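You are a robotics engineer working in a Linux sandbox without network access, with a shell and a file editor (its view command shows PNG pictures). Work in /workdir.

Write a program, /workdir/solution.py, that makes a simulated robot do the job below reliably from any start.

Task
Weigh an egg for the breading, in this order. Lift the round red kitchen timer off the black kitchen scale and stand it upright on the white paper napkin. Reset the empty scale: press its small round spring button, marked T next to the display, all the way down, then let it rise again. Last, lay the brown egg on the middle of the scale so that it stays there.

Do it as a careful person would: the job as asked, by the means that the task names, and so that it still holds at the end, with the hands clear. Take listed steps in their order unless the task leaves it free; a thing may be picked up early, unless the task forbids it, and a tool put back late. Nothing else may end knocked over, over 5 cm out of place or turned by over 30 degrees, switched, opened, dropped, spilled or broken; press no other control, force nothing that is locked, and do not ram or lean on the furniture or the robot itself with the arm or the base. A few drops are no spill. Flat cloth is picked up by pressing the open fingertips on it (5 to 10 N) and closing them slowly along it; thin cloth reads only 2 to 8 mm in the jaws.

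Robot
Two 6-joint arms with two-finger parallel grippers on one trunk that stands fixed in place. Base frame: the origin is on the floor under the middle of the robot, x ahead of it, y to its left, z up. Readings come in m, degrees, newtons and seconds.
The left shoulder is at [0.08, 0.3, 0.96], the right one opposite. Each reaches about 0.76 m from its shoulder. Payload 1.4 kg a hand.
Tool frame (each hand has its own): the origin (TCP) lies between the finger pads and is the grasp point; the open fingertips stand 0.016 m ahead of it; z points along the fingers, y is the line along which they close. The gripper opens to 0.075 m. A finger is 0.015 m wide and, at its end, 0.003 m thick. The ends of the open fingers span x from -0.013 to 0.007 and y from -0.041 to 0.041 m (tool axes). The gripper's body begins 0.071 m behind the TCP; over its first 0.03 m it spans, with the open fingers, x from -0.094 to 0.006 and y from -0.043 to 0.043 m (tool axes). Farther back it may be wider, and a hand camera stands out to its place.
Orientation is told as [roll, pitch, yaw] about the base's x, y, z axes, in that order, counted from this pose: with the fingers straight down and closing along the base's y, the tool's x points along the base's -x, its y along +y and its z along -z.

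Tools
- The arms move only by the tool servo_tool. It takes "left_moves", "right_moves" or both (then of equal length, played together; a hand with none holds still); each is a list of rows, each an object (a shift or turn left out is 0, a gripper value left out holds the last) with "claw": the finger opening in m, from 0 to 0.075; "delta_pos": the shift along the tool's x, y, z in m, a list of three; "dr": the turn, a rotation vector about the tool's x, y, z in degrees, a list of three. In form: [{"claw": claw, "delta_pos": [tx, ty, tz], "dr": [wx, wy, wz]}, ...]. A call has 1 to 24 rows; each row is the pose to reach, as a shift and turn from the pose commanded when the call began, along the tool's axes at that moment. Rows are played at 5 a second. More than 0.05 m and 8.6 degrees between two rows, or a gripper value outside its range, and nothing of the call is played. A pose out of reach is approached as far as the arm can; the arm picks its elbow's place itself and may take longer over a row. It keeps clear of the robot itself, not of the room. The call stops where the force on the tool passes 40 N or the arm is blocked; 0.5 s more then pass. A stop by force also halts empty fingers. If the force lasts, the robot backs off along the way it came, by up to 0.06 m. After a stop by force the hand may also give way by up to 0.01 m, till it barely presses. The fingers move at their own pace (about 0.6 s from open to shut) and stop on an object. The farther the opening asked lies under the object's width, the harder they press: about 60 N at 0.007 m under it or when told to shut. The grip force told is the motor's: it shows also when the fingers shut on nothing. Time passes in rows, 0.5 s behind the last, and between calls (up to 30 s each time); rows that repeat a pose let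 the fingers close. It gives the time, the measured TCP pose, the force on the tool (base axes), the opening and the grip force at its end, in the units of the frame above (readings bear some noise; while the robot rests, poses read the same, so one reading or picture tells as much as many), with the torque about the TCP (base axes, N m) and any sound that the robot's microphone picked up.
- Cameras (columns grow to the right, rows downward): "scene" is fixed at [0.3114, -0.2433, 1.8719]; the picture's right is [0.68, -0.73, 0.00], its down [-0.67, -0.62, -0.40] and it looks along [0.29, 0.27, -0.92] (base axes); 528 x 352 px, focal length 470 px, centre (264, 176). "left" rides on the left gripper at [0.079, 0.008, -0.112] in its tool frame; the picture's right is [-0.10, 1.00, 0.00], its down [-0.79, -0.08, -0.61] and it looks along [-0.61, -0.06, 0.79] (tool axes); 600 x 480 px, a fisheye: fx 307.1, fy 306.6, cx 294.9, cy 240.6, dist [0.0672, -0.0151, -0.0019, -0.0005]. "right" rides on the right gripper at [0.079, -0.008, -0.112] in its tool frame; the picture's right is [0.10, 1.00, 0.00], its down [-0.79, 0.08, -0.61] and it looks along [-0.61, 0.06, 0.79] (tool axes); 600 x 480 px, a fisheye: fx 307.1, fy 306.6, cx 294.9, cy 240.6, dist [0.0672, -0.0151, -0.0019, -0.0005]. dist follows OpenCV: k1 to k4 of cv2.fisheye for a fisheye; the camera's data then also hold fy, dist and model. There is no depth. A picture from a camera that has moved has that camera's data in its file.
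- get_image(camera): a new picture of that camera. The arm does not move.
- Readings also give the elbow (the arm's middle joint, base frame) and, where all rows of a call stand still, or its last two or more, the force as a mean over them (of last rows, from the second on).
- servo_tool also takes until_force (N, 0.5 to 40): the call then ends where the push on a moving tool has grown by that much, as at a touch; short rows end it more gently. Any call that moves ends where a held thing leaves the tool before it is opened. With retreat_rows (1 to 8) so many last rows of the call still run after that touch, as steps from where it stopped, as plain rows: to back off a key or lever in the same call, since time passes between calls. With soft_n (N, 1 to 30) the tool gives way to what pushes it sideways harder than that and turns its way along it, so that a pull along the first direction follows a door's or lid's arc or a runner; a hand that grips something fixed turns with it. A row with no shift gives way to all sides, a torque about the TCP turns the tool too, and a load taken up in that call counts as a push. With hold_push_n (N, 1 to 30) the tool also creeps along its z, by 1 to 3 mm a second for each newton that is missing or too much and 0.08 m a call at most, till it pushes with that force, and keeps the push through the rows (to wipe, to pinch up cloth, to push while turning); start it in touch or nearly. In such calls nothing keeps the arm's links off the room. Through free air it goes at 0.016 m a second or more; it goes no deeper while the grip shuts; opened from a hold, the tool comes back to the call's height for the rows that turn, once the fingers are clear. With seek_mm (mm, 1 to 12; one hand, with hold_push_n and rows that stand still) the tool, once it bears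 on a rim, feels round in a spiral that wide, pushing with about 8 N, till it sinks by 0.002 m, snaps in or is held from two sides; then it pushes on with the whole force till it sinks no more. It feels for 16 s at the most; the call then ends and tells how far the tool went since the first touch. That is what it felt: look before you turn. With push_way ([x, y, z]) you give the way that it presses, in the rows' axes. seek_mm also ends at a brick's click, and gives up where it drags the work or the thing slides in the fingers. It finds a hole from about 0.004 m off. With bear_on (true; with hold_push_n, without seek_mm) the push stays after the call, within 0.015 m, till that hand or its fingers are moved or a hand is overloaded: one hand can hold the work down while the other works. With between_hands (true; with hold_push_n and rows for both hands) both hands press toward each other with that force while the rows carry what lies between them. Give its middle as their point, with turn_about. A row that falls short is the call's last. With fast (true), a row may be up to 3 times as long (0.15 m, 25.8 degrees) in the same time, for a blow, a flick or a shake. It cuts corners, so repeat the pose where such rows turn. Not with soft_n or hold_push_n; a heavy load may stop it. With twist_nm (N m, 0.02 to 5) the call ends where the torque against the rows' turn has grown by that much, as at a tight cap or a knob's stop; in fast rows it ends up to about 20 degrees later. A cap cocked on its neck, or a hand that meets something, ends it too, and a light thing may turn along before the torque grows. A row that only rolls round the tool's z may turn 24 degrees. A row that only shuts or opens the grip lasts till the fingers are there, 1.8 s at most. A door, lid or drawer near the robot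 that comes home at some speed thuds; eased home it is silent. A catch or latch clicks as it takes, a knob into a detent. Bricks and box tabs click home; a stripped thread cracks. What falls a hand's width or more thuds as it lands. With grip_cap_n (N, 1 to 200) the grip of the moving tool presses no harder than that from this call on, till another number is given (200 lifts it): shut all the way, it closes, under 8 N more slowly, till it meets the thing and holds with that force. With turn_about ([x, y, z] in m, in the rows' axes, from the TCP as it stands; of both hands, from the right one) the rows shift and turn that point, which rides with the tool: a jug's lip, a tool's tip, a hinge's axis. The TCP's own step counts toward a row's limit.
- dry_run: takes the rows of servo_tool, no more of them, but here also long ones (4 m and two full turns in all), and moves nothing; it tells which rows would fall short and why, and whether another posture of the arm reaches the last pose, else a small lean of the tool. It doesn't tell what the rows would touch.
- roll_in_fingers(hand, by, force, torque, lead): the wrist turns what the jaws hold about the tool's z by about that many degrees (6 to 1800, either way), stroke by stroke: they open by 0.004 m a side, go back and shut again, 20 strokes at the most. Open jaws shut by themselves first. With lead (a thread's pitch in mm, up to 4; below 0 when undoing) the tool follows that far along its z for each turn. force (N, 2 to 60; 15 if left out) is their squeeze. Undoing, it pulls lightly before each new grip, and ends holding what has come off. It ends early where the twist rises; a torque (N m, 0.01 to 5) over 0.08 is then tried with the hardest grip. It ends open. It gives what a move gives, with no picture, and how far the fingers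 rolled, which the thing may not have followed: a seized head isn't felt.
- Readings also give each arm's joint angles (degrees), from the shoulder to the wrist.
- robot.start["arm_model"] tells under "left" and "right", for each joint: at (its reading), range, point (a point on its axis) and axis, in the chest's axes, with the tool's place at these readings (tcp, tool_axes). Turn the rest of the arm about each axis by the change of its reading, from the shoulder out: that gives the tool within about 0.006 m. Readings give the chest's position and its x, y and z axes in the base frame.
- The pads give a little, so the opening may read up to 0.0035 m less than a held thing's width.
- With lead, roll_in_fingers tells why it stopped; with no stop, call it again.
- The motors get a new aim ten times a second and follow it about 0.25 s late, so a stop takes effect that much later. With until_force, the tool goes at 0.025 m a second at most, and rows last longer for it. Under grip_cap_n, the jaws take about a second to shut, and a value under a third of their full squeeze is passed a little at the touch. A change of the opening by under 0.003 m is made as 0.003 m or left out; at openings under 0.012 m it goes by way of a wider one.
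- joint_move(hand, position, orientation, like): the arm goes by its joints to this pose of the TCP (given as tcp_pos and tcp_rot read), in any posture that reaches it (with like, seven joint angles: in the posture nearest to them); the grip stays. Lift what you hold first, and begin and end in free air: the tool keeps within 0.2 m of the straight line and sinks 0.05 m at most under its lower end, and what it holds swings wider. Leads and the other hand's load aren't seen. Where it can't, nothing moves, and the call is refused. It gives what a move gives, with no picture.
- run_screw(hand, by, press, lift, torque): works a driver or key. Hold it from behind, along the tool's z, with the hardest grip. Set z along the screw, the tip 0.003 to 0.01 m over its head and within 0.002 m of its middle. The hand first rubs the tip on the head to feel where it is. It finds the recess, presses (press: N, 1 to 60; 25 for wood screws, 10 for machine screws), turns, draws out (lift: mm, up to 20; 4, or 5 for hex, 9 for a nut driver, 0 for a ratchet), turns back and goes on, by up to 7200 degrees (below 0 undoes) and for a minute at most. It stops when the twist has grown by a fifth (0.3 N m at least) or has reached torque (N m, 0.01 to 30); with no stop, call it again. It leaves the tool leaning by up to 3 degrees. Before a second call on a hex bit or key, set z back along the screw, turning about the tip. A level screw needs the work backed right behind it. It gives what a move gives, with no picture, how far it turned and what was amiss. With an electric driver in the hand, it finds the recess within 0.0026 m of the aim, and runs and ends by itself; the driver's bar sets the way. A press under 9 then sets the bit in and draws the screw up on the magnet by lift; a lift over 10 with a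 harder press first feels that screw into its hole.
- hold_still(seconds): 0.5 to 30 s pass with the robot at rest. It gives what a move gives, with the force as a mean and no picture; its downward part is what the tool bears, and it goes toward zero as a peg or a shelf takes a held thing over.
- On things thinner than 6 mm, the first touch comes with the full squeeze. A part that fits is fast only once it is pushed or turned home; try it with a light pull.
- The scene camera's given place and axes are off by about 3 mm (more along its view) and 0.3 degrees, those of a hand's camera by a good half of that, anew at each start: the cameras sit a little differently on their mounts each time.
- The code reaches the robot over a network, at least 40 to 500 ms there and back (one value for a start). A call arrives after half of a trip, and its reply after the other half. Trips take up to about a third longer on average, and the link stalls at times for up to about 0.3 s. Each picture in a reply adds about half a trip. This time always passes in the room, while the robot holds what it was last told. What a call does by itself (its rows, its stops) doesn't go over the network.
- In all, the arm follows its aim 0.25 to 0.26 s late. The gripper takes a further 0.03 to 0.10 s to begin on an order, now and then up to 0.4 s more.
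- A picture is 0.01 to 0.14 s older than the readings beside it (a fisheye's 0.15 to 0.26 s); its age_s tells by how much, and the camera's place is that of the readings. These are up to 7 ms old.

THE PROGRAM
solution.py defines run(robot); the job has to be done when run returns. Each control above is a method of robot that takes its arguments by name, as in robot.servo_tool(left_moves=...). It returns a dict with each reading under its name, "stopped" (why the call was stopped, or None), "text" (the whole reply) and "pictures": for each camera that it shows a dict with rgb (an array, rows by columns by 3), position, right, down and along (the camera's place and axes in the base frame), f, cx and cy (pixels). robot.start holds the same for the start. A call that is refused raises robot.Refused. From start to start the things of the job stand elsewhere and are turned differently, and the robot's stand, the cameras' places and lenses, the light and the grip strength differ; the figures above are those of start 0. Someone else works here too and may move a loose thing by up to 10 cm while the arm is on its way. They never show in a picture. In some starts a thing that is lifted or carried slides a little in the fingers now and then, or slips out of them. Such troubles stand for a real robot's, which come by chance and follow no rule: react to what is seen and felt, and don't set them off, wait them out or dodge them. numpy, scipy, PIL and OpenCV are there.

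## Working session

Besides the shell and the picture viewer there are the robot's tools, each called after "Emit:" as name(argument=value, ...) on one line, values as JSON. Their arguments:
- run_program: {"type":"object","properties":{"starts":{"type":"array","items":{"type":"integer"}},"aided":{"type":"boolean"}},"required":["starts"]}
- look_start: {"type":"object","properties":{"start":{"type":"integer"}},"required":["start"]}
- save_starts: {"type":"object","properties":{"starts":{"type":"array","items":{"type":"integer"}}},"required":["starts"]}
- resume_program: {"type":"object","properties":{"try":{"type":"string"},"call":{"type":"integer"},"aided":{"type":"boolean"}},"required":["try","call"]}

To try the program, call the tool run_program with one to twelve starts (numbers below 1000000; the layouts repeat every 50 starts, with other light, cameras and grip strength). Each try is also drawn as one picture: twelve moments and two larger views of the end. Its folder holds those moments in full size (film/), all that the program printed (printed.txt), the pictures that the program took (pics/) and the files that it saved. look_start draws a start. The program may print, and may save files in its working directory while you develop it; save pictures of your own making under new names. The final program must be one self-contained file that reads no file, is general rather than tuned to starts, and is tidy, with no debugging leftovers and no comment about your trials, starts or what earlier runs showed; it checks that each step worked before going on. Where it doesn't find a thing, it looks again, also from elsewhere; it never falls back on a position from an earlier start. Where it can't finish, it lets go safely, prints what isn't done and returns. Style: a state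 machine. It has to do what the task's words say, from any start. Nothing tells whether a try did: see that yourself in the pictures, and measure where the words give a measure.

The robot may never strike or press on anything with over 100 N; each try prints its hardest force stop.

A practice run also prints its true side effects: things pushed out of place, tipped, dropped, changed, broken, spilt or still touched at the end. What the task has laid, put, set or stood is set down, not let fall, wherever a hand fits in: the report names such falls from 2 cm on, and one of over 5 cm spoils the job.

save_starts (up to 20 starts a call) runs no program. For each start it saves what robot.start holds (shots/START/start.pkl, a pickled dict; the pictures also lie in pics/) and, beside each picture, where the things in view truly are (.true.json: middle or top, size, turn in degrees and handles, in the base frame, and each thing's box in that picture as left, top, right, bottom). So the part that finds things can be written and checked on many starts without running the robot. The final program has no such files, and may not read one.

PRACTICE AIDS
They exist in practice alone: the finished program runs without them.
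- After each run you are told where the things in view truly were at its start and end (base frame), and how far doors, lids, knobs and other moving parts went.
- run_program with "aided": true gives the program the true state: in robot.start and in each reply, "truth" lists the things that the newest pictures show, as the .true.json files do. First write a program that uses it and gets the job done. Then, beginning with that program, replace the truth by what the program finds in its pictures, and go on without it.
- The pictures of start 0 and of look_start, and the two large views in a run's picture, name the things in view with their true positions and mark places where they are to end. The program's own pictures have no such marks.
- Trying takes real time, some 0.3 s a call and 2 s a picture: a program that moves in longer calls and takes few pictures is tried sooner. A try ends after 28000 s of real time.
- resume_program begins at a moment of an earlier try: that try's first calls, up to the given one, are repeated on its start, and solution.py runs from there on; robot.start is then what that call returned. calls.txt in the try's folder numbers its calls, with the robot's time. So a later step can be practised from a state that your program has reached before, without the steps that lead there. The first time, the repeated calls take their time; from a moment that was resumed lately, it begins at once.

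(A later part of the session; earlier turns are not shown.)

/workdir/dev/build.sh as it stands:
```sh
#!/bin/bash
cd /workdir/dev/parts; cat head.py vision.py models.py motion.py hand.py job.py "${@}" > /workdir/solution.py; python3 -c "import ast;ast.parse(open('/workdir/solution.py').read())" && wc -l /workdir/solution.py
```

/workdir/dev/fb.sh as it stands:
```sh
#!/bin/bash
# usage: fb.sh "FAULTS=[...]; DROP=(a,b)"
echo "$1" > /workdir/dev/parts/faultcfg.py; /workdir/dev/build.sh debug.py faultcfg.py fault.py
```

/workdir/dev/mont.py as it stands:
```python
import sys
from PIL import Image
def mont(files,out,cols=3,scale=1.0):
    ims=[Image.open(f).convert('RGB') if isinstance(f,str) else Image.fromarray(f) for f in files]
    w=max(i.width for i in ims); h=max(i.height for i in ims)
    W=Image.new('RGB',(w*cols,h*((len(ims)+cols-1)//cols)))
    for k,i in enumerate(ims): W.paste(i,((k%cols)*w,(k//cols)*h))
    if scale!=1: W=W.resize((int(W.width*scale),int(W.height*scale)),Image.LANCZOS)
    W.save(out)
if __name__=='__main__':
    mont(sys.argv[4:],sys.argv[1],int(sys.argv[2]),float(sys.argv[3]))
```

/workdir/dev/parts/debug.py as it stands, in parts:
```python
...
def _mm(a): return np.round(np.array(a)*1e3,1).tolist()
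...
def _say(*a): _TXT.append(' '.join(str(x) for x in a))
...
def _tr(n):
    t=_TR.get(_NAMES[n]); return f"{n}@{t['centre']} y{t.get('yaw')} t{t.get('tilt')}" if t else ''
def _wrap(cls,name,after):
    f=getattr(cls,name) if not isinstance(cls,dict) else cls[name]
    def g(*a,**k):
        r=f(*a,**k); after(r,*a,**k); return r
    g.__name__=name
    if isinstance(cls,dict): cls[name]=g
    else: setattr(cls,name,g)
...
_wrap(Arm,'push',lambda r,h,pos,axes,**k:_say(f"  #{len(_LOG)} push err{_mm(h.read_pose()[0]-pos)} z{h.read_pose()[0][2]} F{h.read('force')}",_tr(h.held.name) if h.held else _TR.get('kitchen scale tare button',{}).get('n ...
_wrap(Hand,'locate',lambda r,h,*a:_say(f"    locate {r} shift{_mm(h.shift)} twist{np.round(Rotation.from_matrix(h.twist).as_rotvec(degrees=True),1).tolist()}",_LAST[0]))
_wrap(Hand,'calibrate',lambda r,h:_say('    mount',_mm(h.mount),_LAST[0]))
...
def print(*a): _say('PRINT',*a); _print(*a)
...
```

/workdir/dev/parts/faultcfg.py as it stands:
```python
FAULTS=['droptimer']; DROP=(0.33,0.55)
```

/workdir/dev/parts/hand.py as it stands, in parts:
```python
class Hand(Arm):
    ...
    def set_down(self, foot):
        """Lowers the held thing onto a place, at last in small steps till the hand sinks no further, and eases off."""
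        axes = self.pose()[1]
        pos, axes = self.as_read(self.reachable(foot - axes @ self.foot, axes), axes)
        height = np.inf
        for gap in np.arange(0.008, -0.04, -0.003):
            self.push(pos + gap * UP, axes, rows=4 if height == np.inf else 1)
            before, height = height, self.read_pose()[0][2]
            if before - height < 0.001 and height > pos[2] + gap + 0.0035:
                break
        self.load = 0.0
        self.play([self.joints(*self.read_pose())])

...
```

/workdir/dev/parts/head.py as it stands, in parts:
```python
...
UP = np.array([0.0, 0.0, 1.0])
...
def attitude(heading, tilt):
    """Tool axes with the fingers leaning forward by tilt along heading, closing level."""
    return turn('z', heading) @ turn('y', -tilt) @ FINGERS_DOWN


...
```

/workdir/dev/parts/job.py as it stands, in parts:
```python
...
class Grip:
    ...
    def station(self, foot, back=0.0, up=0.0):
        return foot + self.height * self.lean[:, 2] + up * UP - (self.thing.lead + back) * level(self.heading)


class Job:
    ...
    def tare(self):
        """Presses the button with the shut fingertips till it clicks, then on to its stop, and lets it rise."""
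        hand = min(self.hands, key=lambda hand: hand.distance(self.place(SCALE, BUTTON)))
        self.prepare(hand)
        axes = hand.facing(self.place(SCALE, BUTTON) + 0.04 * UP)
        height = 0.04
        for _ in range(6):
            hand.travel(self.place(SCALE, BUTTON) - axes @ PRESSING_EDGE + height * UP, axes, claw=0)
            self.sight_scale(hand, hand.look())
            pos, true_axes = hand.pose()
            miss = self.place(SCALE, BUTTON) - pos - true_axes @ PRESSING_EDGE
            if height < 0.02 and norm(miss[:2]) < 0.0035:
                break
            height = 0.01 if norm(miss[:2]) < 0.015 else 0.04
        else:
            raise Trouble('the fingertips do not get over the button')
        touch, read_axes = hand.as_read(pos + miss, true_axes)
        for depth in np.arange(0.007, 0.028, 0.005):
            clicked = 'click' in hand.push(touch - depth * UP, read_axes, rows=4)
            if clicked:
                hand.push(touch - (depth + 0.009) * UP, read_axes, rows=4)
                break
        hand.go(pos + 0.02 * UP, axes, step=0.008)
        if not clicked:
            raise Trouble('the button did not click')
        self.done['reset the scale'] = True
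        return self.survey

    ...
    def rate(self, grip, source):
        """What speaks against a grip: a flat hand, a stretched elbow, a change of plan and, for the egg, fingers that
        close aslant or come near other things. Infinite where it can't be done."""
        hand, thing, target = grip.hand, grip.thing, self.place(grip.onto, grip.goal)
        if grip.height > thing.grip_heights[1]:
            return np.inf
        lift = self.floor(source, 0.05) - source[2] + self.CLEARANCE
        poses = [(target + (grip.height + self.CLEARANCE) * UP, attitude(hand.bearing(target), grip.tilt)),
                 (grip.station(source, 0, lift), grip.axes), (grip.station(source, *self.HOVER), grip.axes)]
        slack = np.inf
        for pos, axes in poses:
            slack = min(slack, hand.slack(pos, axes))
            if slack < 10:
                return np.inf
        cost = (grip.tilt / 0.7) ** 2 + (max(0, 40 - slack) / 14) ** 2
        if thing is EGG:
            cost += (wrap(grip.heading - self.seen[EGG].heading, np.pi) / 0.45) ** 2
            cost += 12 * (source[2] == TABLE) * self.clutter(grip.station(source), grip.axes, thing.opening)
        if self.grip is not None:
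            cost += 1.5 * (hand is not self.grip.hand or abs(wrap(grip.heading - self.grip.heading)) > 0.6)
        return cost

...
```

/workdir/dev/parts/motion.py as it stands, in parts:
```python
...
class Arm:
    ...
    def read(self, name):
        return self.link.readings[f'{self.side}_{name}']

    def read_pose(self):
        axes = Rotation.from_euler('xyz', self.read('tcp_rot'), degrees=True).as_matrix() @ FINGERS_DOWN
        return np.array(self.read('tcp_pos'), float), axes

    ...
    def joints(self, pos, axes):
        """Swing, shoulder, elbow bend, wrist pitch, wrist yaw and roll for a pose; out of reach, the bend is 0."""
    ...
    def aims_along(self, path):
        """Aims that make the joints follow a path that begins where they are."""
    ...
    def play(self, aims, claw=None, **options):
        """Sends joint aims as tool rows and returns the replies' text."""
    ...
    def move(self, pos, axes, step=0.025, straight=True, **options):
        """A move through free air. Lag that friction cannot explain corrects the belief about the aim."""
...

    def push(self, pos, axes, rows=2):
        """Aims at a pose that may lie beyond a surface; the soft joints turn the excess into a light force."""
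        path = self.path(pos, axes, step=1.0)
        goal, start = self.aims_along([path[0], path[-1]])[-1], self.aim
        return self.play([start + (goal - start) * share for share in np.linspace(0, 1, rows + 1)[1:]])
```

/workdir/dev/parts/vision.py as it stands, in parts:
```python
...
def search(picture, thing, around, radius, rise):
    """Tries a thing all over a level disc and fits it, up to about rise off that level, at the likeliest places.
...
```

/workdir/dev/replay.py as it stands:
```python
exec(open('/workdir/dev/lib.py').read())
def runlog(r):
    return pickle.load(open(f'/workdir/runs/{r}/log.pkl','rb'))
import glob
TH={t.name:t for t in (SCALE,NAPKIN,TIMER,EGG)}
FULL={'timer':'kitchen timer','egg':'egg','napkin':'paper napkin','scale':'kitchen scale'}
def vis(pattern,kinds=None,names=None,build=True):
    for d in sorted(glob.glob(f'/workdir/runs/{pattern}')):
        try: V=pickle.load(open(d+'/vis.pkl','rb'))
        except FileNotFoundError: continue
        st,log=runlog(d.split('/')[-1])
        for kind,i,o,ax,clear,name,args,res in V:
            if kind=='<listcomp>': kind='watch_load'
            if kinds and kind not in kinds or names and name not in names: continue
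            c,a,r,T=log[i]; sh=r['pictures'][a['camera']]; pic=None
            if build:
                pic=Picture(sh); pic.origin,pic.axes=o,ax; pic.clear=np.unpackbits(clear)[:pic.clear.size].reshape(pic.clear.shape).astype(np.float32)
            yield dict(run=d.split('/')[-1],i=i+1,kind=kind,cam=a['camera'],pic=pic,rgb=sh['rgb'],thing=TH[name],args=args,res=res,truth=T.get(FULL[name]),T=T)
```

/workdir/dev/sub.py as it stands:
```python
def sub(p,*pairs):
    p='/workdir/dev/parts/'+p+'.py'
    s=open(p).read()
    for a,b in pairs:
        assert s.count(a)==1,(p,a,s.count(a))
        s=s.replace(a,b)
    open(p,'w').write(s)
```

```bash
cd /workdir; cat > /tmp/e.py <<'EOF'
exec(open('dev/sub.py').read())
sub('hand',("""        height = np.inf
        for gap in np.arange(0.008, -0.04, -0.003):
            self.push(pos + gap * UP, axes, rows=4 if height == np.inf else 1)
            before, height = height, self.read_pose()[0][2]
            if before - height < 0.001 and height > pos[2] + gap + 0.0035:
                break
""","""        steps = pos + np.outer(np.arange(0.008, -0.04, -0.003), UP)
        self.move(steps[0], axes, step=0.008)
        heights = [np.inf, self.read_pose()[0][2]]
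        for step, aim in zip(steps[1:], self.aims_along([self.joints(step, axes) for step in steps])):
            self.play([aim])
            heights.append(self.read_pose()[0][2])
            if heights[-3] - heights[-1] < 0.0015 and heights[-1] > step[2] + 0.005:
                break
"""))
sub('job',("""                 (grip.station(source, 0, lift), grip.axes), (grip.station(source, *self.HOVER), grip.axes)]""",
"""                 (grip.station(source, 0, lift), attitude(grip.heading, grip.tilt)),
                 (grip.station(source), grip.axes), (grip.station(source, *self.HOVER), grip.axes)]"""))
sub('motion',("def push(self, pos, axes, rows=2):","def push(self, pos, axes):"),("np.linspace(0, 1, rows + 1)[1:]","(0.25, 0.5, 0.75, 1.0)"))
sub('job',("touch - depth * UP, read_axes, rows=4","touch - depth * UP, read_axes"),("(depth + 0.009) * UP, read_axes, rows=4","(depth + 0.009) * UP, read_axes"))
sub('debug',("_wrap(Hand,'locate'","""def _pl(r,h,aims,*a,**k):
    import sys
    if sys._getframe(2).f_code.co_name=='set_down': _say(f"  #{len(_LOG)} push err{_mm(h.read_pose()[0]-sys._getframe(2).f_locals['step'])} z{h.read_pose()[0][2]} F{h.read('force')}",_tr(h.held.name))
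_wrap(Arm,'play',_pl)
_wrap(Hand,'locate'"""))
EOF
python3 /tmp/e.py; cat > dev/downs.py <<'EOF'
import re,glob,numpy as np,sys
for d in sorted(glob.glob(f'/workdir/runs/{sys.argv[1]}_*')):
    L=open(d+'/trace.txt').read().split('\n'); seq=[]; out=[]
    for l in L:
        m=re.search(r'push err(\[.*?\]) z([\d.]+) F(\[.*?\]) (timer|egg)@(\[.*?\])',l)
        if m: seq.append((eval(m.group(1))[2],float(m.group(2)),eval(m.group(5))[2],m.group(4),eval(m.group(1))[:2]))
        elif seq:
            rest=0.918 if seq[0][3]=='timer' else 0.938
            out.append(seq[0][3][0]+':'+' '.join(f"{e:.0f}/{(t-rest)*1e3:.0f}" for e,z,t,n,f in seq)+f" xy{seq[-1][4]}"); seq=[]
    print(d.split('/')[-1],' | '.join(out))
EOF
dev/fb.sh "FAULTS=['blind','napkin eggmove','scale1 eggmove','scale2 napkin']; DROP=(0.33,0.55)"
```

```text
1149 /workdir/solution.py
```

Emit:
run_program(starts=[60,61,63,64,65,66,67,68], aided=true)

```text
start 60: the program ran to its end; ended at 185 s after 97 calls; force stops 0; side effects: none; picture: runs/016_start60/film.png
truly, at the start (base frame, m): kitchen timer middle [0.61, 0.0, 0.935], turned -90.0 degrees; paper napkin middle [0.568, -0.222, 0.901], its own corners [[0.479, -0.19, 0.9], [0.56, -0.316, 0.9], [0.56, -0.316, 0.901], [0.479, -0.19, 0.901]], 54% lying open; kitchen scale tare button middle [0.504, -0.055, 0.919], slid to -0.0 (shut 0.0, open 0.002); egg middle [0.504, 0.295, 0.921], turned 48.0 degrees; kitchen scale pan top [0.608, 0.0, 0.918], turned -90.0 degrees; kitchen scale middle [0.59, 0.0, 0.909], turned -90.0 degrees; small ramekin middle [0.695, 0.475, 0.923], turned -90.0 degrees; dial middle [0.61, 0.0, 0.966], turned to 0.0 degrees (shut 0.0, open 355.0)
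truly, at the end (base frame, m): kitchen timer middle [0.566, -0.222, 0.918], turned -110.0 degrees; paper napkin middle [0.568, -0.222, 0.901], its own corners [[0.479, -0.19, 0.9], [0.56, -0.316, 0.9], [0.56, -0.316, 0.901], [0.479, -0.19, 0.901]], 54% lying open; kitchen scale tare button middle [0.504, -0.055, 0.919], slid to -0.0 (shut 0.0, open 0.002); egg middle [0.617, 0.002, 0.937], turned -23.0 degrees; kitchen scale pan top [0.608, 0.0, 0.918], turned -90.0 degrees; dial middle [0.566, -0.222, 0.949], turned to 0.0 degrees (shut 0.0, open 355.0)
truly, parts that move: kitchen scale tare button slides from 0 (shut) to 2 (open) mm: -0 at the start, -0 to 2 on the way, -0 at the end; dial turns from 0 (shut) to 355 (open) degrees: 0 at the start, 0 to 0 on the way, 0 at the end
FAULT scale2 napkin
The job is done.
su take pu su tare su take pu su co su

start 61: the program ran to its end; ended at 150 s after 88 calls; force stops 0; side effects: none; picture: runs/016_start61/film.png
truly, at the start (base frame, m): kitchen timer middle [0.56, 0.05, 0.935], turned -90.0 degrees; paper napkin middle [0.518, -0.172, 0.901], its own corners [[0.429, -0.14, 0.9], [0.51, -0.266, 0.9], [0.51, -0.266, 0.901], [0.429, -0.14, 0.901]], 54% lying open; kitchen scale tare button middle [0.454, -0.005, 0.919], slid to -0.0 (shut 0.0, open 0.002); egg middle [0.459, 0.243, 0.921], turned 82.0 degrees; kitchen scale pan top [0.558, 0.05, 0.918], turned -90.0 degrees; dial middle [0.56, 0.05, 0.966], turned to 0.0 degrees (shut 0.0, open 355.0); kitchen scale middle [0.54, 0.05, 0.909], turned -90.0 degrees; small ramekin middle [0.645, 0.525, 0.923], turned -90.0 degrees; rectangular dish middle [0.722, 0.303, 0.934], turned -90.0 degrees; tongs middle [0.639, -0.562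, 0.915], turned -92.0 degrees; fork middle [0.69, 0.445, 0.911], turned -4.0 degrees
truly, at the end (base frame, m): kitchen timer middle [0.519, -0.172, 0.918], turned -110.0 degrees; paper napkin middle [0.518, -0.172, 0.901], its own corners [[0.429, -0.14, 0.9], [0.51, -0.266, 0.9], [0.51, -0.266, 0.901], [0.429, -0.14, 0.901]], 54% lying open; kitchen scale tare button middle [0.454, -0.005, 0.919], slid to -0.0 (shut 0.0, open 0.002); egg middle [0.566, 0.058, 0.937], turned 1.0 degrees; kitchen scale pan top [0.558, 0.05, 0.918], turned -90.0 degrees; dial middle [0.519, -0.172, 0.949], turned to 0.0 degrees (shut 0.0, open 355.0); small ramekin middle [0.645, 0.525, 0.923], turned -90.0 degrees; tongs middle [0.639, -0.562, 0.915], turned -92.0 degrees
truly, parts that move: kitchen scale tare button slides from 0 (shut) to 2 (open) mm: -0 at the start, -0 to 2 on the way, -0 at the end; dial turns from 0 (shut) to 355 (open) degrees: 0 at the start, 0 to 0 on the way, 0 at the end
FAULT scale1 eggmove
The job is done.
su take pu su tare su take pu su co su

start 63: the program ran to its end; ended at 381 s after 187 calls; force stops 0; side effects: none; picture: runs/016_start63/film.png
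truly, at the start (base frame, m): kitchen timer middle [0.56, 0.1, 0.935], turned -90.0 degrees; paper napkin middle [0.518, -0.122, 0.901], its own corners [[0.429, -0.09, 0.9], [0.51, -0.216, 0.9], [0.51, -0.216, 0.901], [0.429, -0.09, 0.901]], 54% lying open; kitchen scale tare button middle [0.454, 0.045, 0.919], slid to -0.0 (shut 0.0, open 0.002); egg middle [0.496, 0.35, 0.921], turned 138.0 degrees; kitchen scale pan top [0.558, 0.1, 0.918], turned -90.0 degrees; dial middle [0.56, 0.1, 0.966], turned to 0.0 degrees (shut 0.0, open 355.0); kitchen scale middle [0.54, 0.1, 0.909], turned -90.0 degrees; tongs middle [0.639, -0.512, 0.915], turned -92.0 degrees; rectangular dish middle [0.722, 0.353, 0.934], turned -90.0 degrees
truly, at the end (base frame, m): kitchen timer middle [0.56, 0.1, 0.935], turned -90.0 degrees; paper napkin middle [0.518, -0.122, 0.901], its own corners [[0.429, -0.09, 0.9], [0.51, -0.216, 0.9], [0.51, -0.216, 0.901], [0.429, -0.09, 0.901]], 54% lying open; kitchen scale tare button middle [0.454, 0.045, 0.919], slid to -0.0 (shut 0.0, open 0.002); egg middle [0.496, 0.35, 0.921], turned 138.0 degrees; kitchen scale pan top [0.558, 0.1, 0.918], turned -90.0 degrees; tongs middle [0.639, -0.512, 0.915], turned -92.0 degrees
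truly, parts that move: kitchen scale tare button slides from 0 (shut) to 2 (open) mm: -0 at the start, -0 to -0 on the way, -0 at the end; dial turns from 0 (shut) to 355 (open) degrees: 0 at the start, 0 to 0 on the way, 0 at the end
FAULT blind
not found: napkin
take: the left hand does not see the timer where it was
take: the left hand does not see the timer where it was
take: the left hand does not see the timer where it was
take: the left hand does not see the timer where it was
take: the left hand does not see the timer where it was
take: the left hand does not see the timer where it was
Not done: stand the timer on the napkin; reset the scale; lay the egg on the scale
su su take re su take re su take re su take re su take re su take re su gi

start 64: the program ran to its end; ended at 191 s after 126 calls; force stops 0; side effects: none; picture: runs/016_start64/film.png
truly, at the start (base frame, m): kitchen timer middle [0.61, 0.0, 0.935], turned -90.0 degrees; paper napkin middle [0.568, -0.222, 0.901], its own corners [[0.479, -0.19, 0.9], [0.56, -0.316, 0.9], [0.56, -0.316, 0.901], [0.479, -0.19, 0.901]], 54% lying open; kitchen scale tare button middle [0.504, -0.055, 0.919], slid to -0.0 (shut 0.0, open 0.002); egg middle [0.617, 0.232, 0.921], turned 0.0 degrees; kitchen scale pan top [0.608, 0.0, 0.918], turned -90.0 degrees; kitchen scale middle [0.59, 0.0, 0.909], turned -90.0 degrees; small ramekin middle [0.695, 0.475, 0.923], turned -90.0 degrees; dial middle [0.61, 0.0, 0.966], turned to 0.0 degrees (shut 0.0, open 355.0)
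truly, at the end (base frame, m): kitchen timer middle [0.564, -0.22, 0.918], turned -111.0 degrees; paper napkin middle [0.568, -0.222, 0.901], its own corners [[0.479, -0.189, 0.9], [0.561, -0.316, 0.9], [0.561, -0.316, 0.901], [0.479, -0.189, 0.901]], 54% lying open; kitchen scale tare button middle [0.504, -0.055, 0.919], slid to -0.0 (shut 0.0, open 0.002); egg middle [0.616, 0.003, 0.937], turned -26.0 degrees; kitchen scale pan top [0.608, 0.0, 0.918], turned -90.0 degrees; dial middle [0.564, -0.22, 0.949], turned to 0.3 degrees (shut 0.0, open 355.0)
truly, parts that move: kitchen scale tare button slides from 0 (shut) to 2 (open) mm: -0 at the start, -0 to 2 on the way, -0 at the end; dial turns from 0 (shut) to 355 (open) degrees: 0 at the start, 0 to 0.3 on the way, 0.3 at the end
FAULT scale2 napkin
put: the left hand does not see the scale
The job is done.
su take pu su tare su take pu re su take pu su co su

start 65: the program ran to its end; ended at 178 s after 122 calls; force stops 0; side effects: none; picture: runs/016_start65/film.png
truly, at the start (base frame, m): kitchen timer middle [0.56, 0.05, 0.935], turned -90.0 degrees; paper napkin middle [0.518, -0.172, 0.901], its own corners [[0.429, -0.14, 0.9], [0.51, -0.266, 0.9], [0.51, -0.266, 0.901], [0.429, -0.14, 0.901]], 54% lying open; kitchen scale tare button middle [0.454, -0.005, 0.919], slid to -0.0 (shut 0.0, open 0.002); egg middle [0.58, 0.315, 0.921], turned -119.0 degrees; kitchen scale pan top [0.558, 0.05, 0.918], turned -90.0 degrees; dial middle [0.56, 0.05, 0.966], turned to 0.0 degrees (shut 0.0, open 355.0); kitchen scale middle [0.54, 0.05, 0.909], turned -90.0 degrees; small ramekin middle [0.645, 0.525, 0.923], turned -90.0 degrees; rectangular dish middle [0.722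, 0.303, 0.934], turned -90.0 degrees; tongs middle [0.639, -0.562, 0.915], turned -92.0 degrees; fork middle [0.69, 0.445, 0.911], turned -4.0 degrees
truly, at the end (base frame, m): kitchen timer middle [0.518, -0.174, 0.918], turned -112.0 degrees; paper napkin middle [0.518, -0.172, 0.901], its own corners [[0.429, -0.14, 0.9], [0.51, -0.266, 0.9], [0.51, -0.266, 0.901], [0.429, -0.14, 0.901]], 54% lying open; kitchen scale tare button middle [0.454, -0.005, 0.919], slid to -0.0 (shut 0.0, open 0.002); egg middle [0.558, 0.05, 0.937], turned 148.0 degrees; kitchen scale pan top [0.558, 0.05, 0.918], turned -90.0 degrees; dial middle [0.518, -0.174, 0.949], turned to 0.0 degrees (shut 0.0, open 355.0); tongs middle [0.639, -0.562, 0.915], turned -92.0 degrees; small ramekin middle [0.645, 0.525, 0.923], turned -90.0 degrees
truly, parts that move: kitchen scale tare button slides from 0 (shut) to 2 (open) mm: -0 at the start, -0 to 2 on the way, -0 at the end; dial turns from 0 (shut) to 355 (open) degrees: 0 at the start, 0 to 0 on the way, 0 at the end
FAULT scale2 napkin
put: the left hand does not see the scale
The job is done.
su take pu su tare su take pu re su take pu su co su

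start 66: the program ran to its end; ended at 152 s after 94 calls; force stops 0; side effects: none; picture: runs/016_start66/film.png
truly, at the start (base frame, m): kitchen timer middle [0.56, 0.05, 0.935], turned -90.0 degrees; paper napkin middle [0.518, -0.172, 0.901], its own corners [[0.429, -0.14, 0.9], [0.51, -0.266, 0.9], [0.51, -0.266, 0.901], [0.429, -0.14, 0.901]], 54% lying open; kitchen scale tare button middle [0.454, -0.005, 0.919], slid to -0.0 (shut 0.0, open 0.002); egg middle [0.497, 0.192, 0.921], turned 62.0 degrees; kitchen scale pan top [0.558, 0.05, 0.918], turned -90.0 degrees; small ramekin middle [0.645, 0.525, 0.923], turned -90.0 degrees; kitchen scale middle [0.54, 0.05, 0.909], turned -90.0 degrees; dial middle [0.56, 0.05, 0.966], turned to 0.0 degrees (shut 0.0, open 355.0); tongs middle [0.639, -0.562, 0.915], turned -92.0 degrees; fork middle [0.69, 0.445, 0.911], turned -4.0 degrees; rectangular dish middle [0.722, 0.303, 0.934], turned -90.0 degrees
truly, at the end (base frame, m): kitchen timer middle [0.515, -0.171, 0.918], turned -111.0 degrees; paper napkin middle [0.518, -0.172, 0.901], its own corners [[0.429, -0.14, 0.9], [0.51, -0.266, 0.9], [0.51, -0.266, 0.901], [0.429, -0.14, 0.901]], 54% lying open; kitchen scale tare button middle [0.454, -0.005, 0.919], slid to -0.0 (shut 0.0, open 0.002); egg middle [0.563, 0.047, 0.938], turned -12.0 degrees; kitchen scale pan top [0.558, 0.05, 0.918], turned -90.0 degrees; dial middle [0.515, -0.171, 0.949], turned to 0.0 degrees (shut 0.0, open 355.0); small ramekin middle [0.645, 0.525, 0.923], turned -90.0 degrees; tongs middle [0.639, -0.562, 0.915], turned -92.0 degrees
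truly, parts that move: kitchen scale tare button slides from 0 (shut) to 2 (open) mm: -0 at the start, -0 to 2 on the way, -0 at the end; dial turns from 0 (shut) to 355 (open) degrees: 0 at the start, 0 to 0 on the way, 0 at the end
FAULT napkin eggmove
The job is done.
su take pu su tare su take su take pu su co su

start 67: the program ran to its end; ended at 136 s after 101 calls; force stops 0; side effects: none; picture: runs/016_start67/film.png
truly, at the start (base frame, m): kitchen timer middle [0.56, 0.1, 0.935], turned -90.0 degrees; paper napkin middle [0.518, -0.122, 0.901], its own corners [[0.429, -0.09, 0.9], [0.51, -0.216, 0.9], [0.51, -0.216, 0.901], [0.429, -0.09, 0.901]], 54% lying open; kitchen scale tare button middle [0.454, 0.045, 0.919], slid to -0.0 (shut 0.0, open 0.002); egg middle [0.575, 0.358, 0.921], turned 170.0 degrees; kitchen scale pan top [0.558, 0.1, 0.918], turned -90.0 degrees; dial middle [0.56, 0.1, 0.966], turned to 0.0 degrees (shut 0.0, open 355.0); kitchen scale middle [0.54, 0.1, 0.909], turned -90.0 degrees; tongs middle [0.639, -0.512, 0.915], turned -92.0 degrees
truly, at the end (base frame, m): kitchen timer middle [0.516, -0.121, 0.918], turned -111.0 degrees; paper napkin middle [0.518, -0.122, 0.901], its own corners [[0.429, -0.09, 0.9], [0.51, -0.216, 0.9], [0.51, -0.216, 0.901], [0.429, -0.09, 0.901]], 54% lying open; kitchen scale tare button middle [0.454, 0.045, 0.919], slid to -0.0 (shut 0.0, open 0.002); egg middle [0.544, 0.099, 0.937], turned 146.0 degrees; kitchen scale pan top [0.558, 0.1, 0.918], turned -90.0 degrees; small ramekin middle [0.645, 0.575, 0.923], turned -90.0 degrees
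truly, parts that move: kitchen scale tare button slides from 0 (shut) to 2 (open) mm: -0 at the start, -0 to 2 on the way, -0 at the end; dial turns from 0 (shut) to 355 (open) degrees: 0 at the start, 0 to 0 on the way, 0 at the end
FAULT scale1 eggmove
The job is done.
su take pu su tare su take pu su co su

start 68: the program ran to its end; ended at 154 s after 95 calls; force stops 0; side effects: none; picture: runs/016_start68/film.png
truly, at the start (base frame, m): kitchen timer middle [0.56, 0.1, 0.935], turned -90.0 degrees; paper napkin middle [0.518, -0.122, 0.901], its own corners [[0.429, -0.09, 0.9], [0.51, -0.216, 0.9], [0.51, -0.216, 0.901], [0.429, -0.09, 0.901]], 54% lying open; kitchen scale tare button middle [0.454, 0.045, 0.919], slid to -0.0 (shut 0.0, open 0.002); egg middle [0.39, 0.205, 0.921], turned -90.0 degrees; kitchen scale pan top [0.558, 0.1, 0.918], turned -90.0 degrees; dial middle [0.56, 0.1, 0.966], turned to 0.0 degrees (shut 0.0, open 355.0); kitchen scale middle [0.54, 0.1, 0.909], turned -90.0 degrees; tongs middle [0.639, -0.512, 0.915], turned -92.0 degrees; rectangular dish middle [0.722, 0.353, 0.934], turned -90.0 degrees
truly, at the end (base frame, m): kitchen timer middle [0.521, -0.122, 0.918], turned -106.0 degrees; paper napkin middle [0.517, -0.121, 0.901], its own corners [[0.429, -0.09, 0.9], [0.511, -0.215, 0.9], [0.511, -0.215, 0.901], [0.429, -0.09, 0.901]], 54% lying open; kitchen scale tare button middle [0.454, 0.045, 0.919], slid to -0.0 (shut 0.0, open 0.002); egg middle [0.557, 0.093, 0.937], turned -132.0 degrees; kitchen scale pan top [0.558, 0.1, 0.918], turned -90.0 degrees; tongs middle [0.639, -0.512, 0.915], turned -92.0 degrees; small ramekin middle [0.645, 0.575, 0.923], turned -90.0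 degrees
truly, parts that move: kitchen scale tare button slides from 0 (shut) to 2 (open) mm: -0 at the start, -0 to 2 on the way, -0 at the end; dial turns from 0 (shut) to 355 (open) degrees: 0 at the start, 0 to 0 on the way, 0 at the end
FAULT scale2 napkin
The job is done.
su take pu su tare su take pu su co su
```

```bash
cd /workdir; python3 dev/downs.py 016; python3 dev/sumr.py 016 | grep -v 'does not see the timer'; grep -v ' go ' runs/016_start63/trace.txt | cut -c1-190 | head -50
```

```text
016_start60 t:0/5 -0/1 2/1 5/1 5/0 xy[1.7, -0.8] | e:-0/5 1/3 1/0 4/1 7/0 7/0 xy[2.6, -1.8]
016_start61 t:0/6 1/3 2/1 5/1 8/1 8/1 xy[3.8, 0.6] | e:-2/5 -3/1 -0/1 2/1 5/1 5/1 xy[3.7, -0.1]
016_start63 
016_start64 t:-0/3 1/2 4/2 8/2 8/2 xy[3.5, 0.1] | e:-0/2 2/1 4/1 7/1 7/1 xy[-0.8, -0.1] | e:1/9 0/5 1/3 2/1 5/1 7/1 8/1 xy[3.1, -0.4]
016_start65 t:0/7 -1/3 -1/1 2/0 5/1 5/0 xy[2.3, 0.8] | e:-0/-1 2/-1 5/-1 8/-1 8/-1 xy[1.5, -1.2] | e:0/7 -1/3 0/1 2/-1 4/-1 8/-1 8/-1 xy[3.0, -0.3]
016_start66 t:0/6 0/3 1/0 4/1 6/1 7/0 xy[3.0, 0.8] | e:-0/5 -1/1 1/0 4/0 7/0 6/0 xy[4.2, 0.3]
016_start67 t:1/5 3/4 4/1 5/0 9/1 9/0 xy[1.4, -2.5] | e:-1/7 -0/4 -0/1 2/1 6/1 6/1 xy[1.2, -2.6]
016_start68 t:-1/4 0/2 3/2 4/1 8/2 7/1 xy[-1.2, 0.7] | e:-3/3 -2/1 1/1 4/1 6/1 7/1 xy[3.9, 2.4]
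016_start60 minbend34 maxerr4 r:tilt52/hd29/w0.0606 l:tilt52/hd40/w0.0416 
      PRINT FAULT scale2 napkin
      PRINT shifted napkin [-39.0, -81.1, 0.0]
      PRINT shifted scale [-61.0, 34.3, 0.0]
016_start61 minbend32 maxerr6 r:tilt46/hd35/w0.0604 l:tilt34/hd50/w0.0462 
      PRINT FAULT scale1 eggmove
      PRINT shifted scale [37.8, -46.6, 0.0]
      PRINT shifted egg [89.9, -3.7, 0.0]
016_start63 minbend35 maxerr7  
      PRINT FAULT blind
      PRINT not found: napkin
      PRINT Not done: stand the timer on the napkin; reset the scale; lay the egg on the scale
016_start64 minbend13 maxerr21 r:tilt58/hd32/w0.0587 l:tilt52/hd-7/w0.0415 l:tilt56/hd-24/w0.0415 Tmoved#11:20@85>93 Tmoved#12:27@93>108
      PRINT FAULT scale2 napkin
      PRINT shifted napkin [-28.8, -85.3, 0.0]
      PRINT shifted scale [66.4, 22.1, 0.0]
      PRINT put: the left hand does not see the scale
016_start65 minbend13 maxerr11 r:tilt36/hd42/w0.0611 l:tilt40/hd53/w0.0415 l:tilt44/hd-14/w0.0412 Tmoved#10:62@151>86 Tmoved#11:30@86>100
      PRINT FAULT scale2 napkin
      PRINT shifted napkin [69.0, 57.8, 0.0]
      PRINT shifted scale [69.9, 3.0, 0.0]
      PRINT put: the left hand does not see the scale
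016_start66 minbend31 maxerr5 r:tilt44/hd35/w0.0612 l:tilt36/hd45/w0.0426 
      PRINT FAULT napkin eggmove
      PRINT shifted napkin [41.6, -79.8, 0.0]
      PRINT shifted egg [-89.9, 4.7, 0.0]
016_start67 minbend13 maxerr5 l:tilt50/hd-21/w0.0605 l:tilt34/hd-4/w0.042 
      PRINT FAULT scale1 eggmove
      PRINT shifted scale [35.1, -48.6, 0.0]
      PRINT shifted egg [-52.6, -73.0, 0.0]
016_start68 minbend12 maxerr18 l:tilt48/hd-29/w0.0608 r:tilt52/hd77/w0.0417 Tmoved#8:73@150>98
      PRINT FAULT scale2 napkin
      PRINT shifted napkin [-40.8, -80.2, 0.0]
      PRINT shifted scale [-49.6, 49.4, 0.0]
PRINT FAULT blind
STATE survey 0.0
    search scale NONE scale@[0.54, 0.1, 0.909] y-90.0 t0
    search scale NONE scale@[0.54, 0.1, 0.909] y-90.0 t0
    search scale NONE scale@[0.54, 0.1, 0.909] y-90.0 t0
    search scale [0.556, 0.1006, 0.9131] hd2 like0.87 sup[89, 100] n[90, 29] scale@[0.54, 0.1, 0.909] y-90.0 t0
    search napkin NONE napkin@[0.518, -0.122, 0.901] yNone tNone
    search timer [0.5642, 0.5148, 0.9059] hd0 like0.83 sup[79, 0, 14, 30] n[28, 14, 14, 43] timer@[0.56, 0.1, 0.935] y-90.0 t0
    search timer [0.5578, 0.5087, 0.9112] hd0 like0.86 sup[83, 0, 14, 29] n[29, 14, 14, 45] timer@[0.56, 0.1, 0.935] y-90.0 t0
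    search napkin NONE napkin@[0.518, -0.122, 0.901] yNone tNone
PRINT not found: napkin
STATE survey 34.7
    search scale NONE scale@[0.54, 0.1, 0.909] y-90.0 t0
    search scale NONE scale@[0.54, 0.1, 0.909] y-90.0 t0
    search scale NONE scale@[0.54, 0.1, 0.909] y-90.0 t0
    search scale NONE scale@[0.54, 0.1, 0.909] y-90.0 t0
    search scale [0.5245, 0.1244, 0.9095] hd6 like0.52 sup[96, 100] n[69, 24] scale@[0.54, 0.1, 0.909] y-90.0 t0
    search napkin [0.5226, -0.0973, 0.9044] hd127 like0.90 sup[100] n[81] napkin@[0.518, -0.122, 0.901] yNone tNone
    search timer NONE timer@[0.56, 0.1, 0.935] y-90.0 t0
    search timer NONE timer@[0.56, 0.1, 0.935] y-90.0 t0
    search timer [0.5588, 0.5108, 0.9099] hd0 like0.85 sup[79, 0, 7, 30] n[29, 14, 14, 44] timer@[0.56, 0.1, 0.935] y-90.0 t0
    search timer [0.5515, 0.5044, 0.916] hd0 like0.87 sup[80, 0, 7, 28] n[30, 15, 15, 46] timer@[0.56, 0.1, 0.935] y-90.0 t0
STATE take 68.1
    grip left cost1.2 hd23 tilt44 h0.022 goal[0.0, 0.0, 0.0] napkin
    mount [0.2, 1.2, -0.1] [0.4459, 0.3567, 1.0281] hd-172 like0.00 sup[54, 69] n[39, 39]
    locate True shift[-23.3, 20.4, -2.0] twist[-2.5, 2.2, -1.8] [0.5484, 0.0935, 0.9074] hd3 like0.86 sup[89, 100] n[102, 38]
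    grip left cost1.6 hd23 tilt50 h0.022 goal[0.0, 0.0, 0.0] napkin
    search timer [0.4805, 0.5274, 0.9093] hd0 like0.73 sup[53, 0, 0, 20] n[60, 28, 29, 97] timer@[0.56, 0.1, 0.935] y-90.0 t0
    grip left cost1.6 hd28 tilt50 h0.022 goal[0.0, 0.0, 0.0] napkin
    search timer [0.4462, 0.5322, 0.9082] hd0 like0.72 sup[52, 0, 0, 20] n[50, 24, 24, 83] timer@[0.56, 0.1, 0.935] y-90.0 t0
    grip left cost1.7 hd31 tilt50 h0.022 goal[0.0, 0.0, 0.0] napkin
    search timer [0.4385, 0.5353, 0.9025] hd0 like0.76 sup[57, 0, 0, 21] n[44, 21, 21, 73] timer@[0.56, 0.1, 0.935] y-90.0 t0
    grip left cost1.7 hd32 tilt52 h0.022 goal[0.0, 0.0, 0.0] napkin
    search timer [0.4347, 0.5341, 0.9009] hd0 like0.75 sup[56, 0, 0, 20] n[45, 22, 22, 75] timer@[0.56, 0.1, 0.935] y-90.0 t0
    follow [0.4297, 0.5371, 0.9013] hd32 like-0.02 sup[0, 86, 9, 16] n[46, 22, 22, 81] timer@[0.56, 0.1, 0.935] y-90.0 t0
PRINT take: the left hand does not see the timer where it was
STATE recover 89.9
STATE survey 92.3
    search scale NONE scale@[0.54, 0.1, 0.909] y-90.0 t0
    search scale NONE scale@[0.54, 0.1, 0.909] y-90.0 t0
    search scale NONE scale@[0.54, 0.1, 0.909] y-90.0 t0
    search scale NONE scale@[0.54, 0.1, 0.909] y-90.0 t0
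    search scale [0.5255, 0.1228, 0.9089] hd5 like0.51 sup[96, 100] n[71, 24] scale@[0.54, 0.1, 0.909] y-90.0 t0
    search napkin [0.5231, -0.0986, 0.9035] hd127 like0.90 sup[100] n[82] napkin@[0.518, -0.122, 0.901] yNone tNone
    search timer NONE timer@[0.56, 0.1, 0.935] y-90.0 t0
    search timer NONE timer@[0.56, 0.1, 0.935] y-90.0 t0
    search timer [0.5179, 0.5224, 0.9024] hd0 like0.81 sup[72, 0, 0, 23] n[32, 15, 15, 47] timer@[0.56, 0.1, 0.935] y-90.0 t0
    search timer [0.5294, 0.5347, 0.8904] hd0 like0.84 sup[73, 0, 7, 24] n[30, 15, 14, 45] timer@[0.56, 0.1, 0.935] y-90.0 t0
STATE take 125.8
    grip left cost1.7 hd27 tilt52 h0.022 goal[0.0, 0.0, 0.0] napkin
```

```bash
cd /workdir; ls runs/016_start63/pics | grep png | head -16 | tr '\n' ' '; python3 dev/mont.py /tmp/m.png 2 1.0 $(ls runs/016_start63/pics/*_{left,right}.png | sort | grep -v 000_ | head -4)
```

```text
000_left.png 000_right.png 000_scene.png 004_scene.png 006_right.png 009_right.png 014_left.png 016_left.png 019_scene.png 022_right.png 024_right.png 029_left.png 031_left.png 035_left.png 038_left.png 042_left.png 
```

View /tmp/m.png

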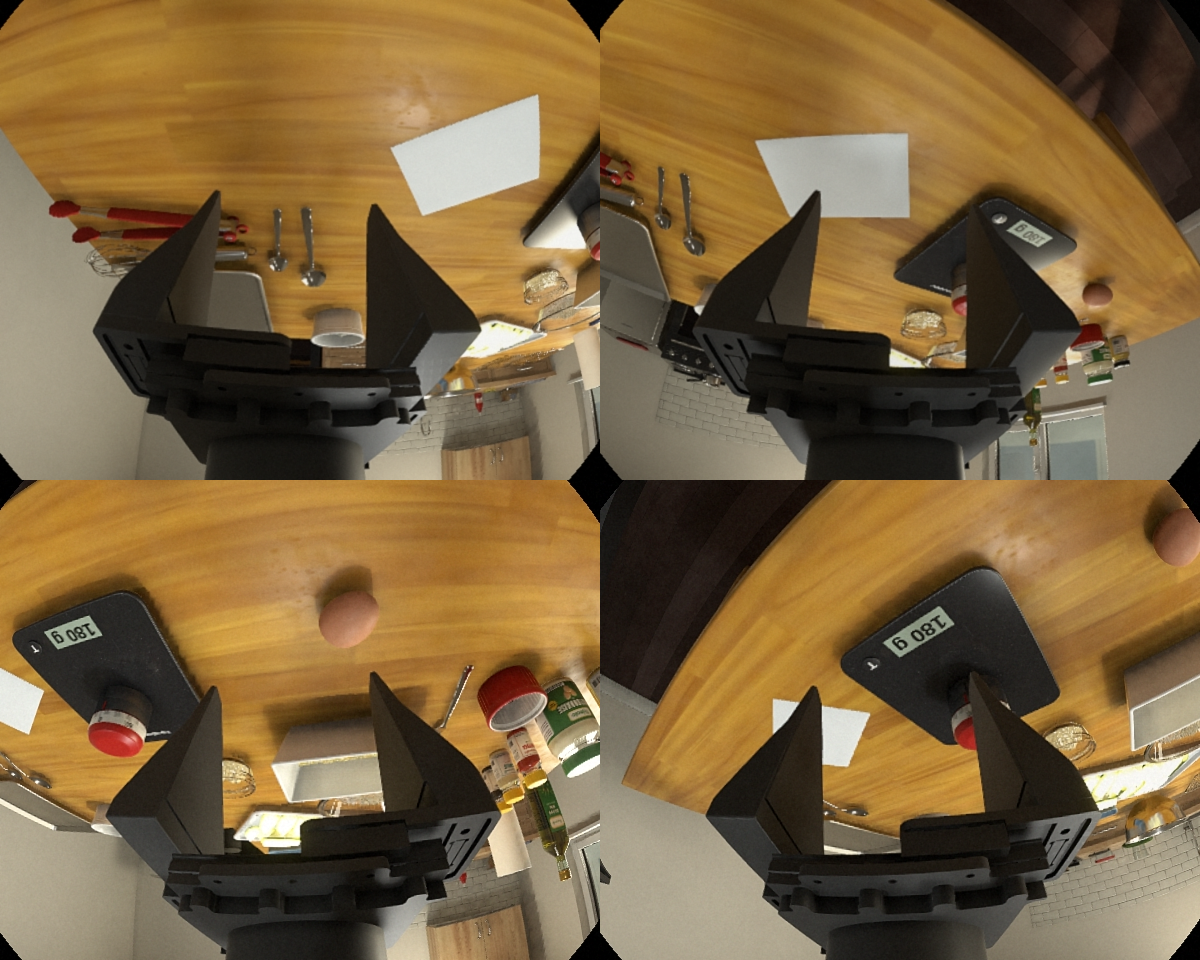

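```bash
cd /workdir; cat > dev/t21.py <<'EOF'
exec(open('/workdir/dev/replay.py').read())
from collections import defaultdict
D=defaultdict(list)
for v in vis('01[2-6]*',['search'],build=False):
    if v['res'] is None: continue
    ok=norm(v['res'][0][:2]-np.array(v['truth']['centre'][:2]))<0.05
    D[v['thing'].name,v['cam']=='scene',bool(ok)].append((round(float(v['res'][2].mean()),2),v['run'][1:],v['i'],v['truth'].get('tilt')))
for k in sorted(D): D[k].sort(key=lambda x:x[0]); print(k,len(D[k]),D[k][:5] if k[2] else D[k][-4:])
EOF
python3 dev/t21.py; grep -n -B12 -A8 'does not see the scale' runs/016_start65/trace.txt | cut -c1-210
```

```text
102-STATE put 106.4
103-  #72 t108.0 go left [0.587, 0.32, 0.938] err[1.1, 0.3, -2.9] bend43 tilt40 hd52 op0.0418 egg@[0.583, 0.307, 0.933] y-122.0 t25
104-  #73 t110.0 go left [0.596, 0.252, 0.938] err[-1.8, 1.7, 0.6] bend49 tilt40 hd33 op0.0418 egg@[0.587, 0.246, 0.935] y-140.0 t24
105-    load [17.5, 1.9, 22.1] [0.5939, 0.2554, 0.9103] [0.5947, 0.2585, 0.9068] hd72 like0.42 sup[32] n[47] egg@[0.587, 0.246, 0.935] y-140.0 t24
106-  #75 t112.5 go left [0.607, 0.187, 0.944] err[0.3, 0.6, 5.0] bend46 tilt40 hd14 op0.0418 egg@[0.599, 0.184, 0.945] y-159.0 t24
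107-    load [20.3, -0.7, 11.5] [0.5995, 0.1848, 0.9272] [0.6106, 0.1899, 0.9012] hd11 like0.24 sup[14] n[58] egg@[0.599, 0.184, 0.945] y-159.0 t24
108-  #78 t115.6 go left [0.626, 0.121, 0.956] err[1.5, -0.1, 3.9] bend30 tilt41 hd-5 op0.0418 egg@[0.619, 0.121, 0.954] y-178.0 t24
109-    load [19.0, -2.5, 15.7] [0.6235, 0.1192, 0.9354] [0.6228, 0.1195, 0.9358] hd6 like0.48 sup[76] n[44] egg@[0.619, 0.121, 0.954] y-178.0 t24
110-  #80 t118.2 go left [0.634, 0.054, 0.958] err[-10.8, 2.9, -0.2] bend13 tilt40 hd-23 op0.0418 egg@[0.613, 0.062, 0.952] y163.0 t23
111-    load [18.9, -2.7, 12.0] [0.616, 0.0573, 0.9367] [0.6194, 0.0565, 0.9132] hd-16 like0.16 sup[7] n[59] egg@[0.613, 0.062, 0.954] y163.0 t23
112-    locate False shift[1.0, 7.2, -7.6] twist[2.0, 2.6, -0.9] [0.6195, 0.0484, 0.9078] hd4 like0.09 sup[51, 0] n[101, 74]
113-    search scale NONE scale@[0.54, 0.05, 0.909] y-90.0 t0
114:PRINT put: the left hand does not see the scale
115-STATE recover 118.2
116-  #83 push err[-0.8, -0.6, -0.4] z0.9515 F[9.1, -4.7, 2.9] egg@[0.613, 0.061, 0.937] y163.0 t23
117-  #84 push err[-0.4, -0.6, 2.5] z0.9514 F[8.8, -4.2, 1.3] egg@[0.613, 0.061, 0.937] y163.0 t23
118-  #85 push err[0.4, -1.1, 4.8] z0.9507 F[-3.6, 1.8, -0.6] egg@[0.614, 0.06, 0.937] y163.0 t23
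119-  #86 push err[1.3, -1.5, 8.4] z0.9513 F[8.1, -3.1, 2.8] egg@[0.615, 0.06, 0.937] y163.0 t23
120-  #87 push err[1.5, -1.2, 8.2] z0.9511 F[7.2, -4.5, 2.9] egg@[0.615, 0.06, 0.937] y163.0 t23
121-  #90 t129.2 go left [0.583, 0.074, 0.972] err[-2.0, 0.1, -4.4] bend47 tilt40 hd-24 op0.0747 
122-STATE survey 129.2Traceback (most recent call last):
  File "/workdir/dev/t21.py", line 4, in <module>
    for v in vis('01[2-6]*',['search'],build=False):
             ~~~^^^^^^^^^^^^^^^^^^^^^^^^^^^^^^^^^^^
  File "<string>", line 15, in vis
KeyError: 'camera'
```

```bash
cd /workdir; sed -i "s/            c,a,r,T=log\[i\]; sh=/            c,a,r,T=log[i]\n            if 'camera' not in a: continue\n            sh=/" dev/replay.py; python3 dev/t21.py
```

```text
('egg', False, True) 82 [(0.9, '15_start56', 78, 0), (0.93, '13_start58', 56, 0), (0.95, '16_start66', 58, 0), (0.97, '13_start58', 62, 0), (0.97, '13_start58', 64, 0)]
('egg', True, True) 158 [(1.0, '13_start102', 44, 0), (1.0, '13_start102', 79, 25), (1.0, '13_start102', 79, 25), (1.0, '13_start102', 108, 25), (1.0, '13_start102', 108, 25)]
('napkin', False, True) 36 [(0.6, '16_start67', 23, None), (0.85, '13_start57', 22, None), (0.87, '16_start68', 33, None), (0.88, '13_start17', 20, None), (0.92, '13_start17', 81, None)]
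('napkin', True, True) 161 [(0.85, '15_start53', 29, None), (0.9, '14_start53', 26, None), (0.9, '14_start53', 32, None), (0.9, '14_start53', 38, None), (0.9, '14_start53', 44, None)]
('scale', False, True) 3 [(0.92, '16_start60', 80, 0), (0.99, '16_start68', 78, 0), (1.0, '16_start61', 39, 0)]
('scale', True, True) 164 [(0.96, '14_start50', 30, 0), (0.96, '15_start59', 26, 0), (0.98, '14_start51', 30, 0), (0.98, '14_start51', 36, 0), (0.98, '14_start51', 42, 0)]
('timer', False, False) 27 [(0.19, '16_start63', 144, 0), (0.19, '16_start63', 148, 0), (0.19, '16_start63', 167, 0), (0.2, '16_start63', 57, 0)]
('timer', False, True) 87 [(0.31, '14_start55', 37, 20), (0.32, '14_start55', 47, 20), (0.32, '14_start55', 51, 20), (0.33, '14_start55', 62, 20), (0.33, '14_start55', 64, 20)]
('timer', True, True) 291 [(0.39, '15_start53', 29, 1), (0.42, '15_start53', 29, 1), (0.49, '14_start55', 34, 20), (0.49, '14_start55', 42, 20), (0.49, '15_start51', 67, 0)]
```

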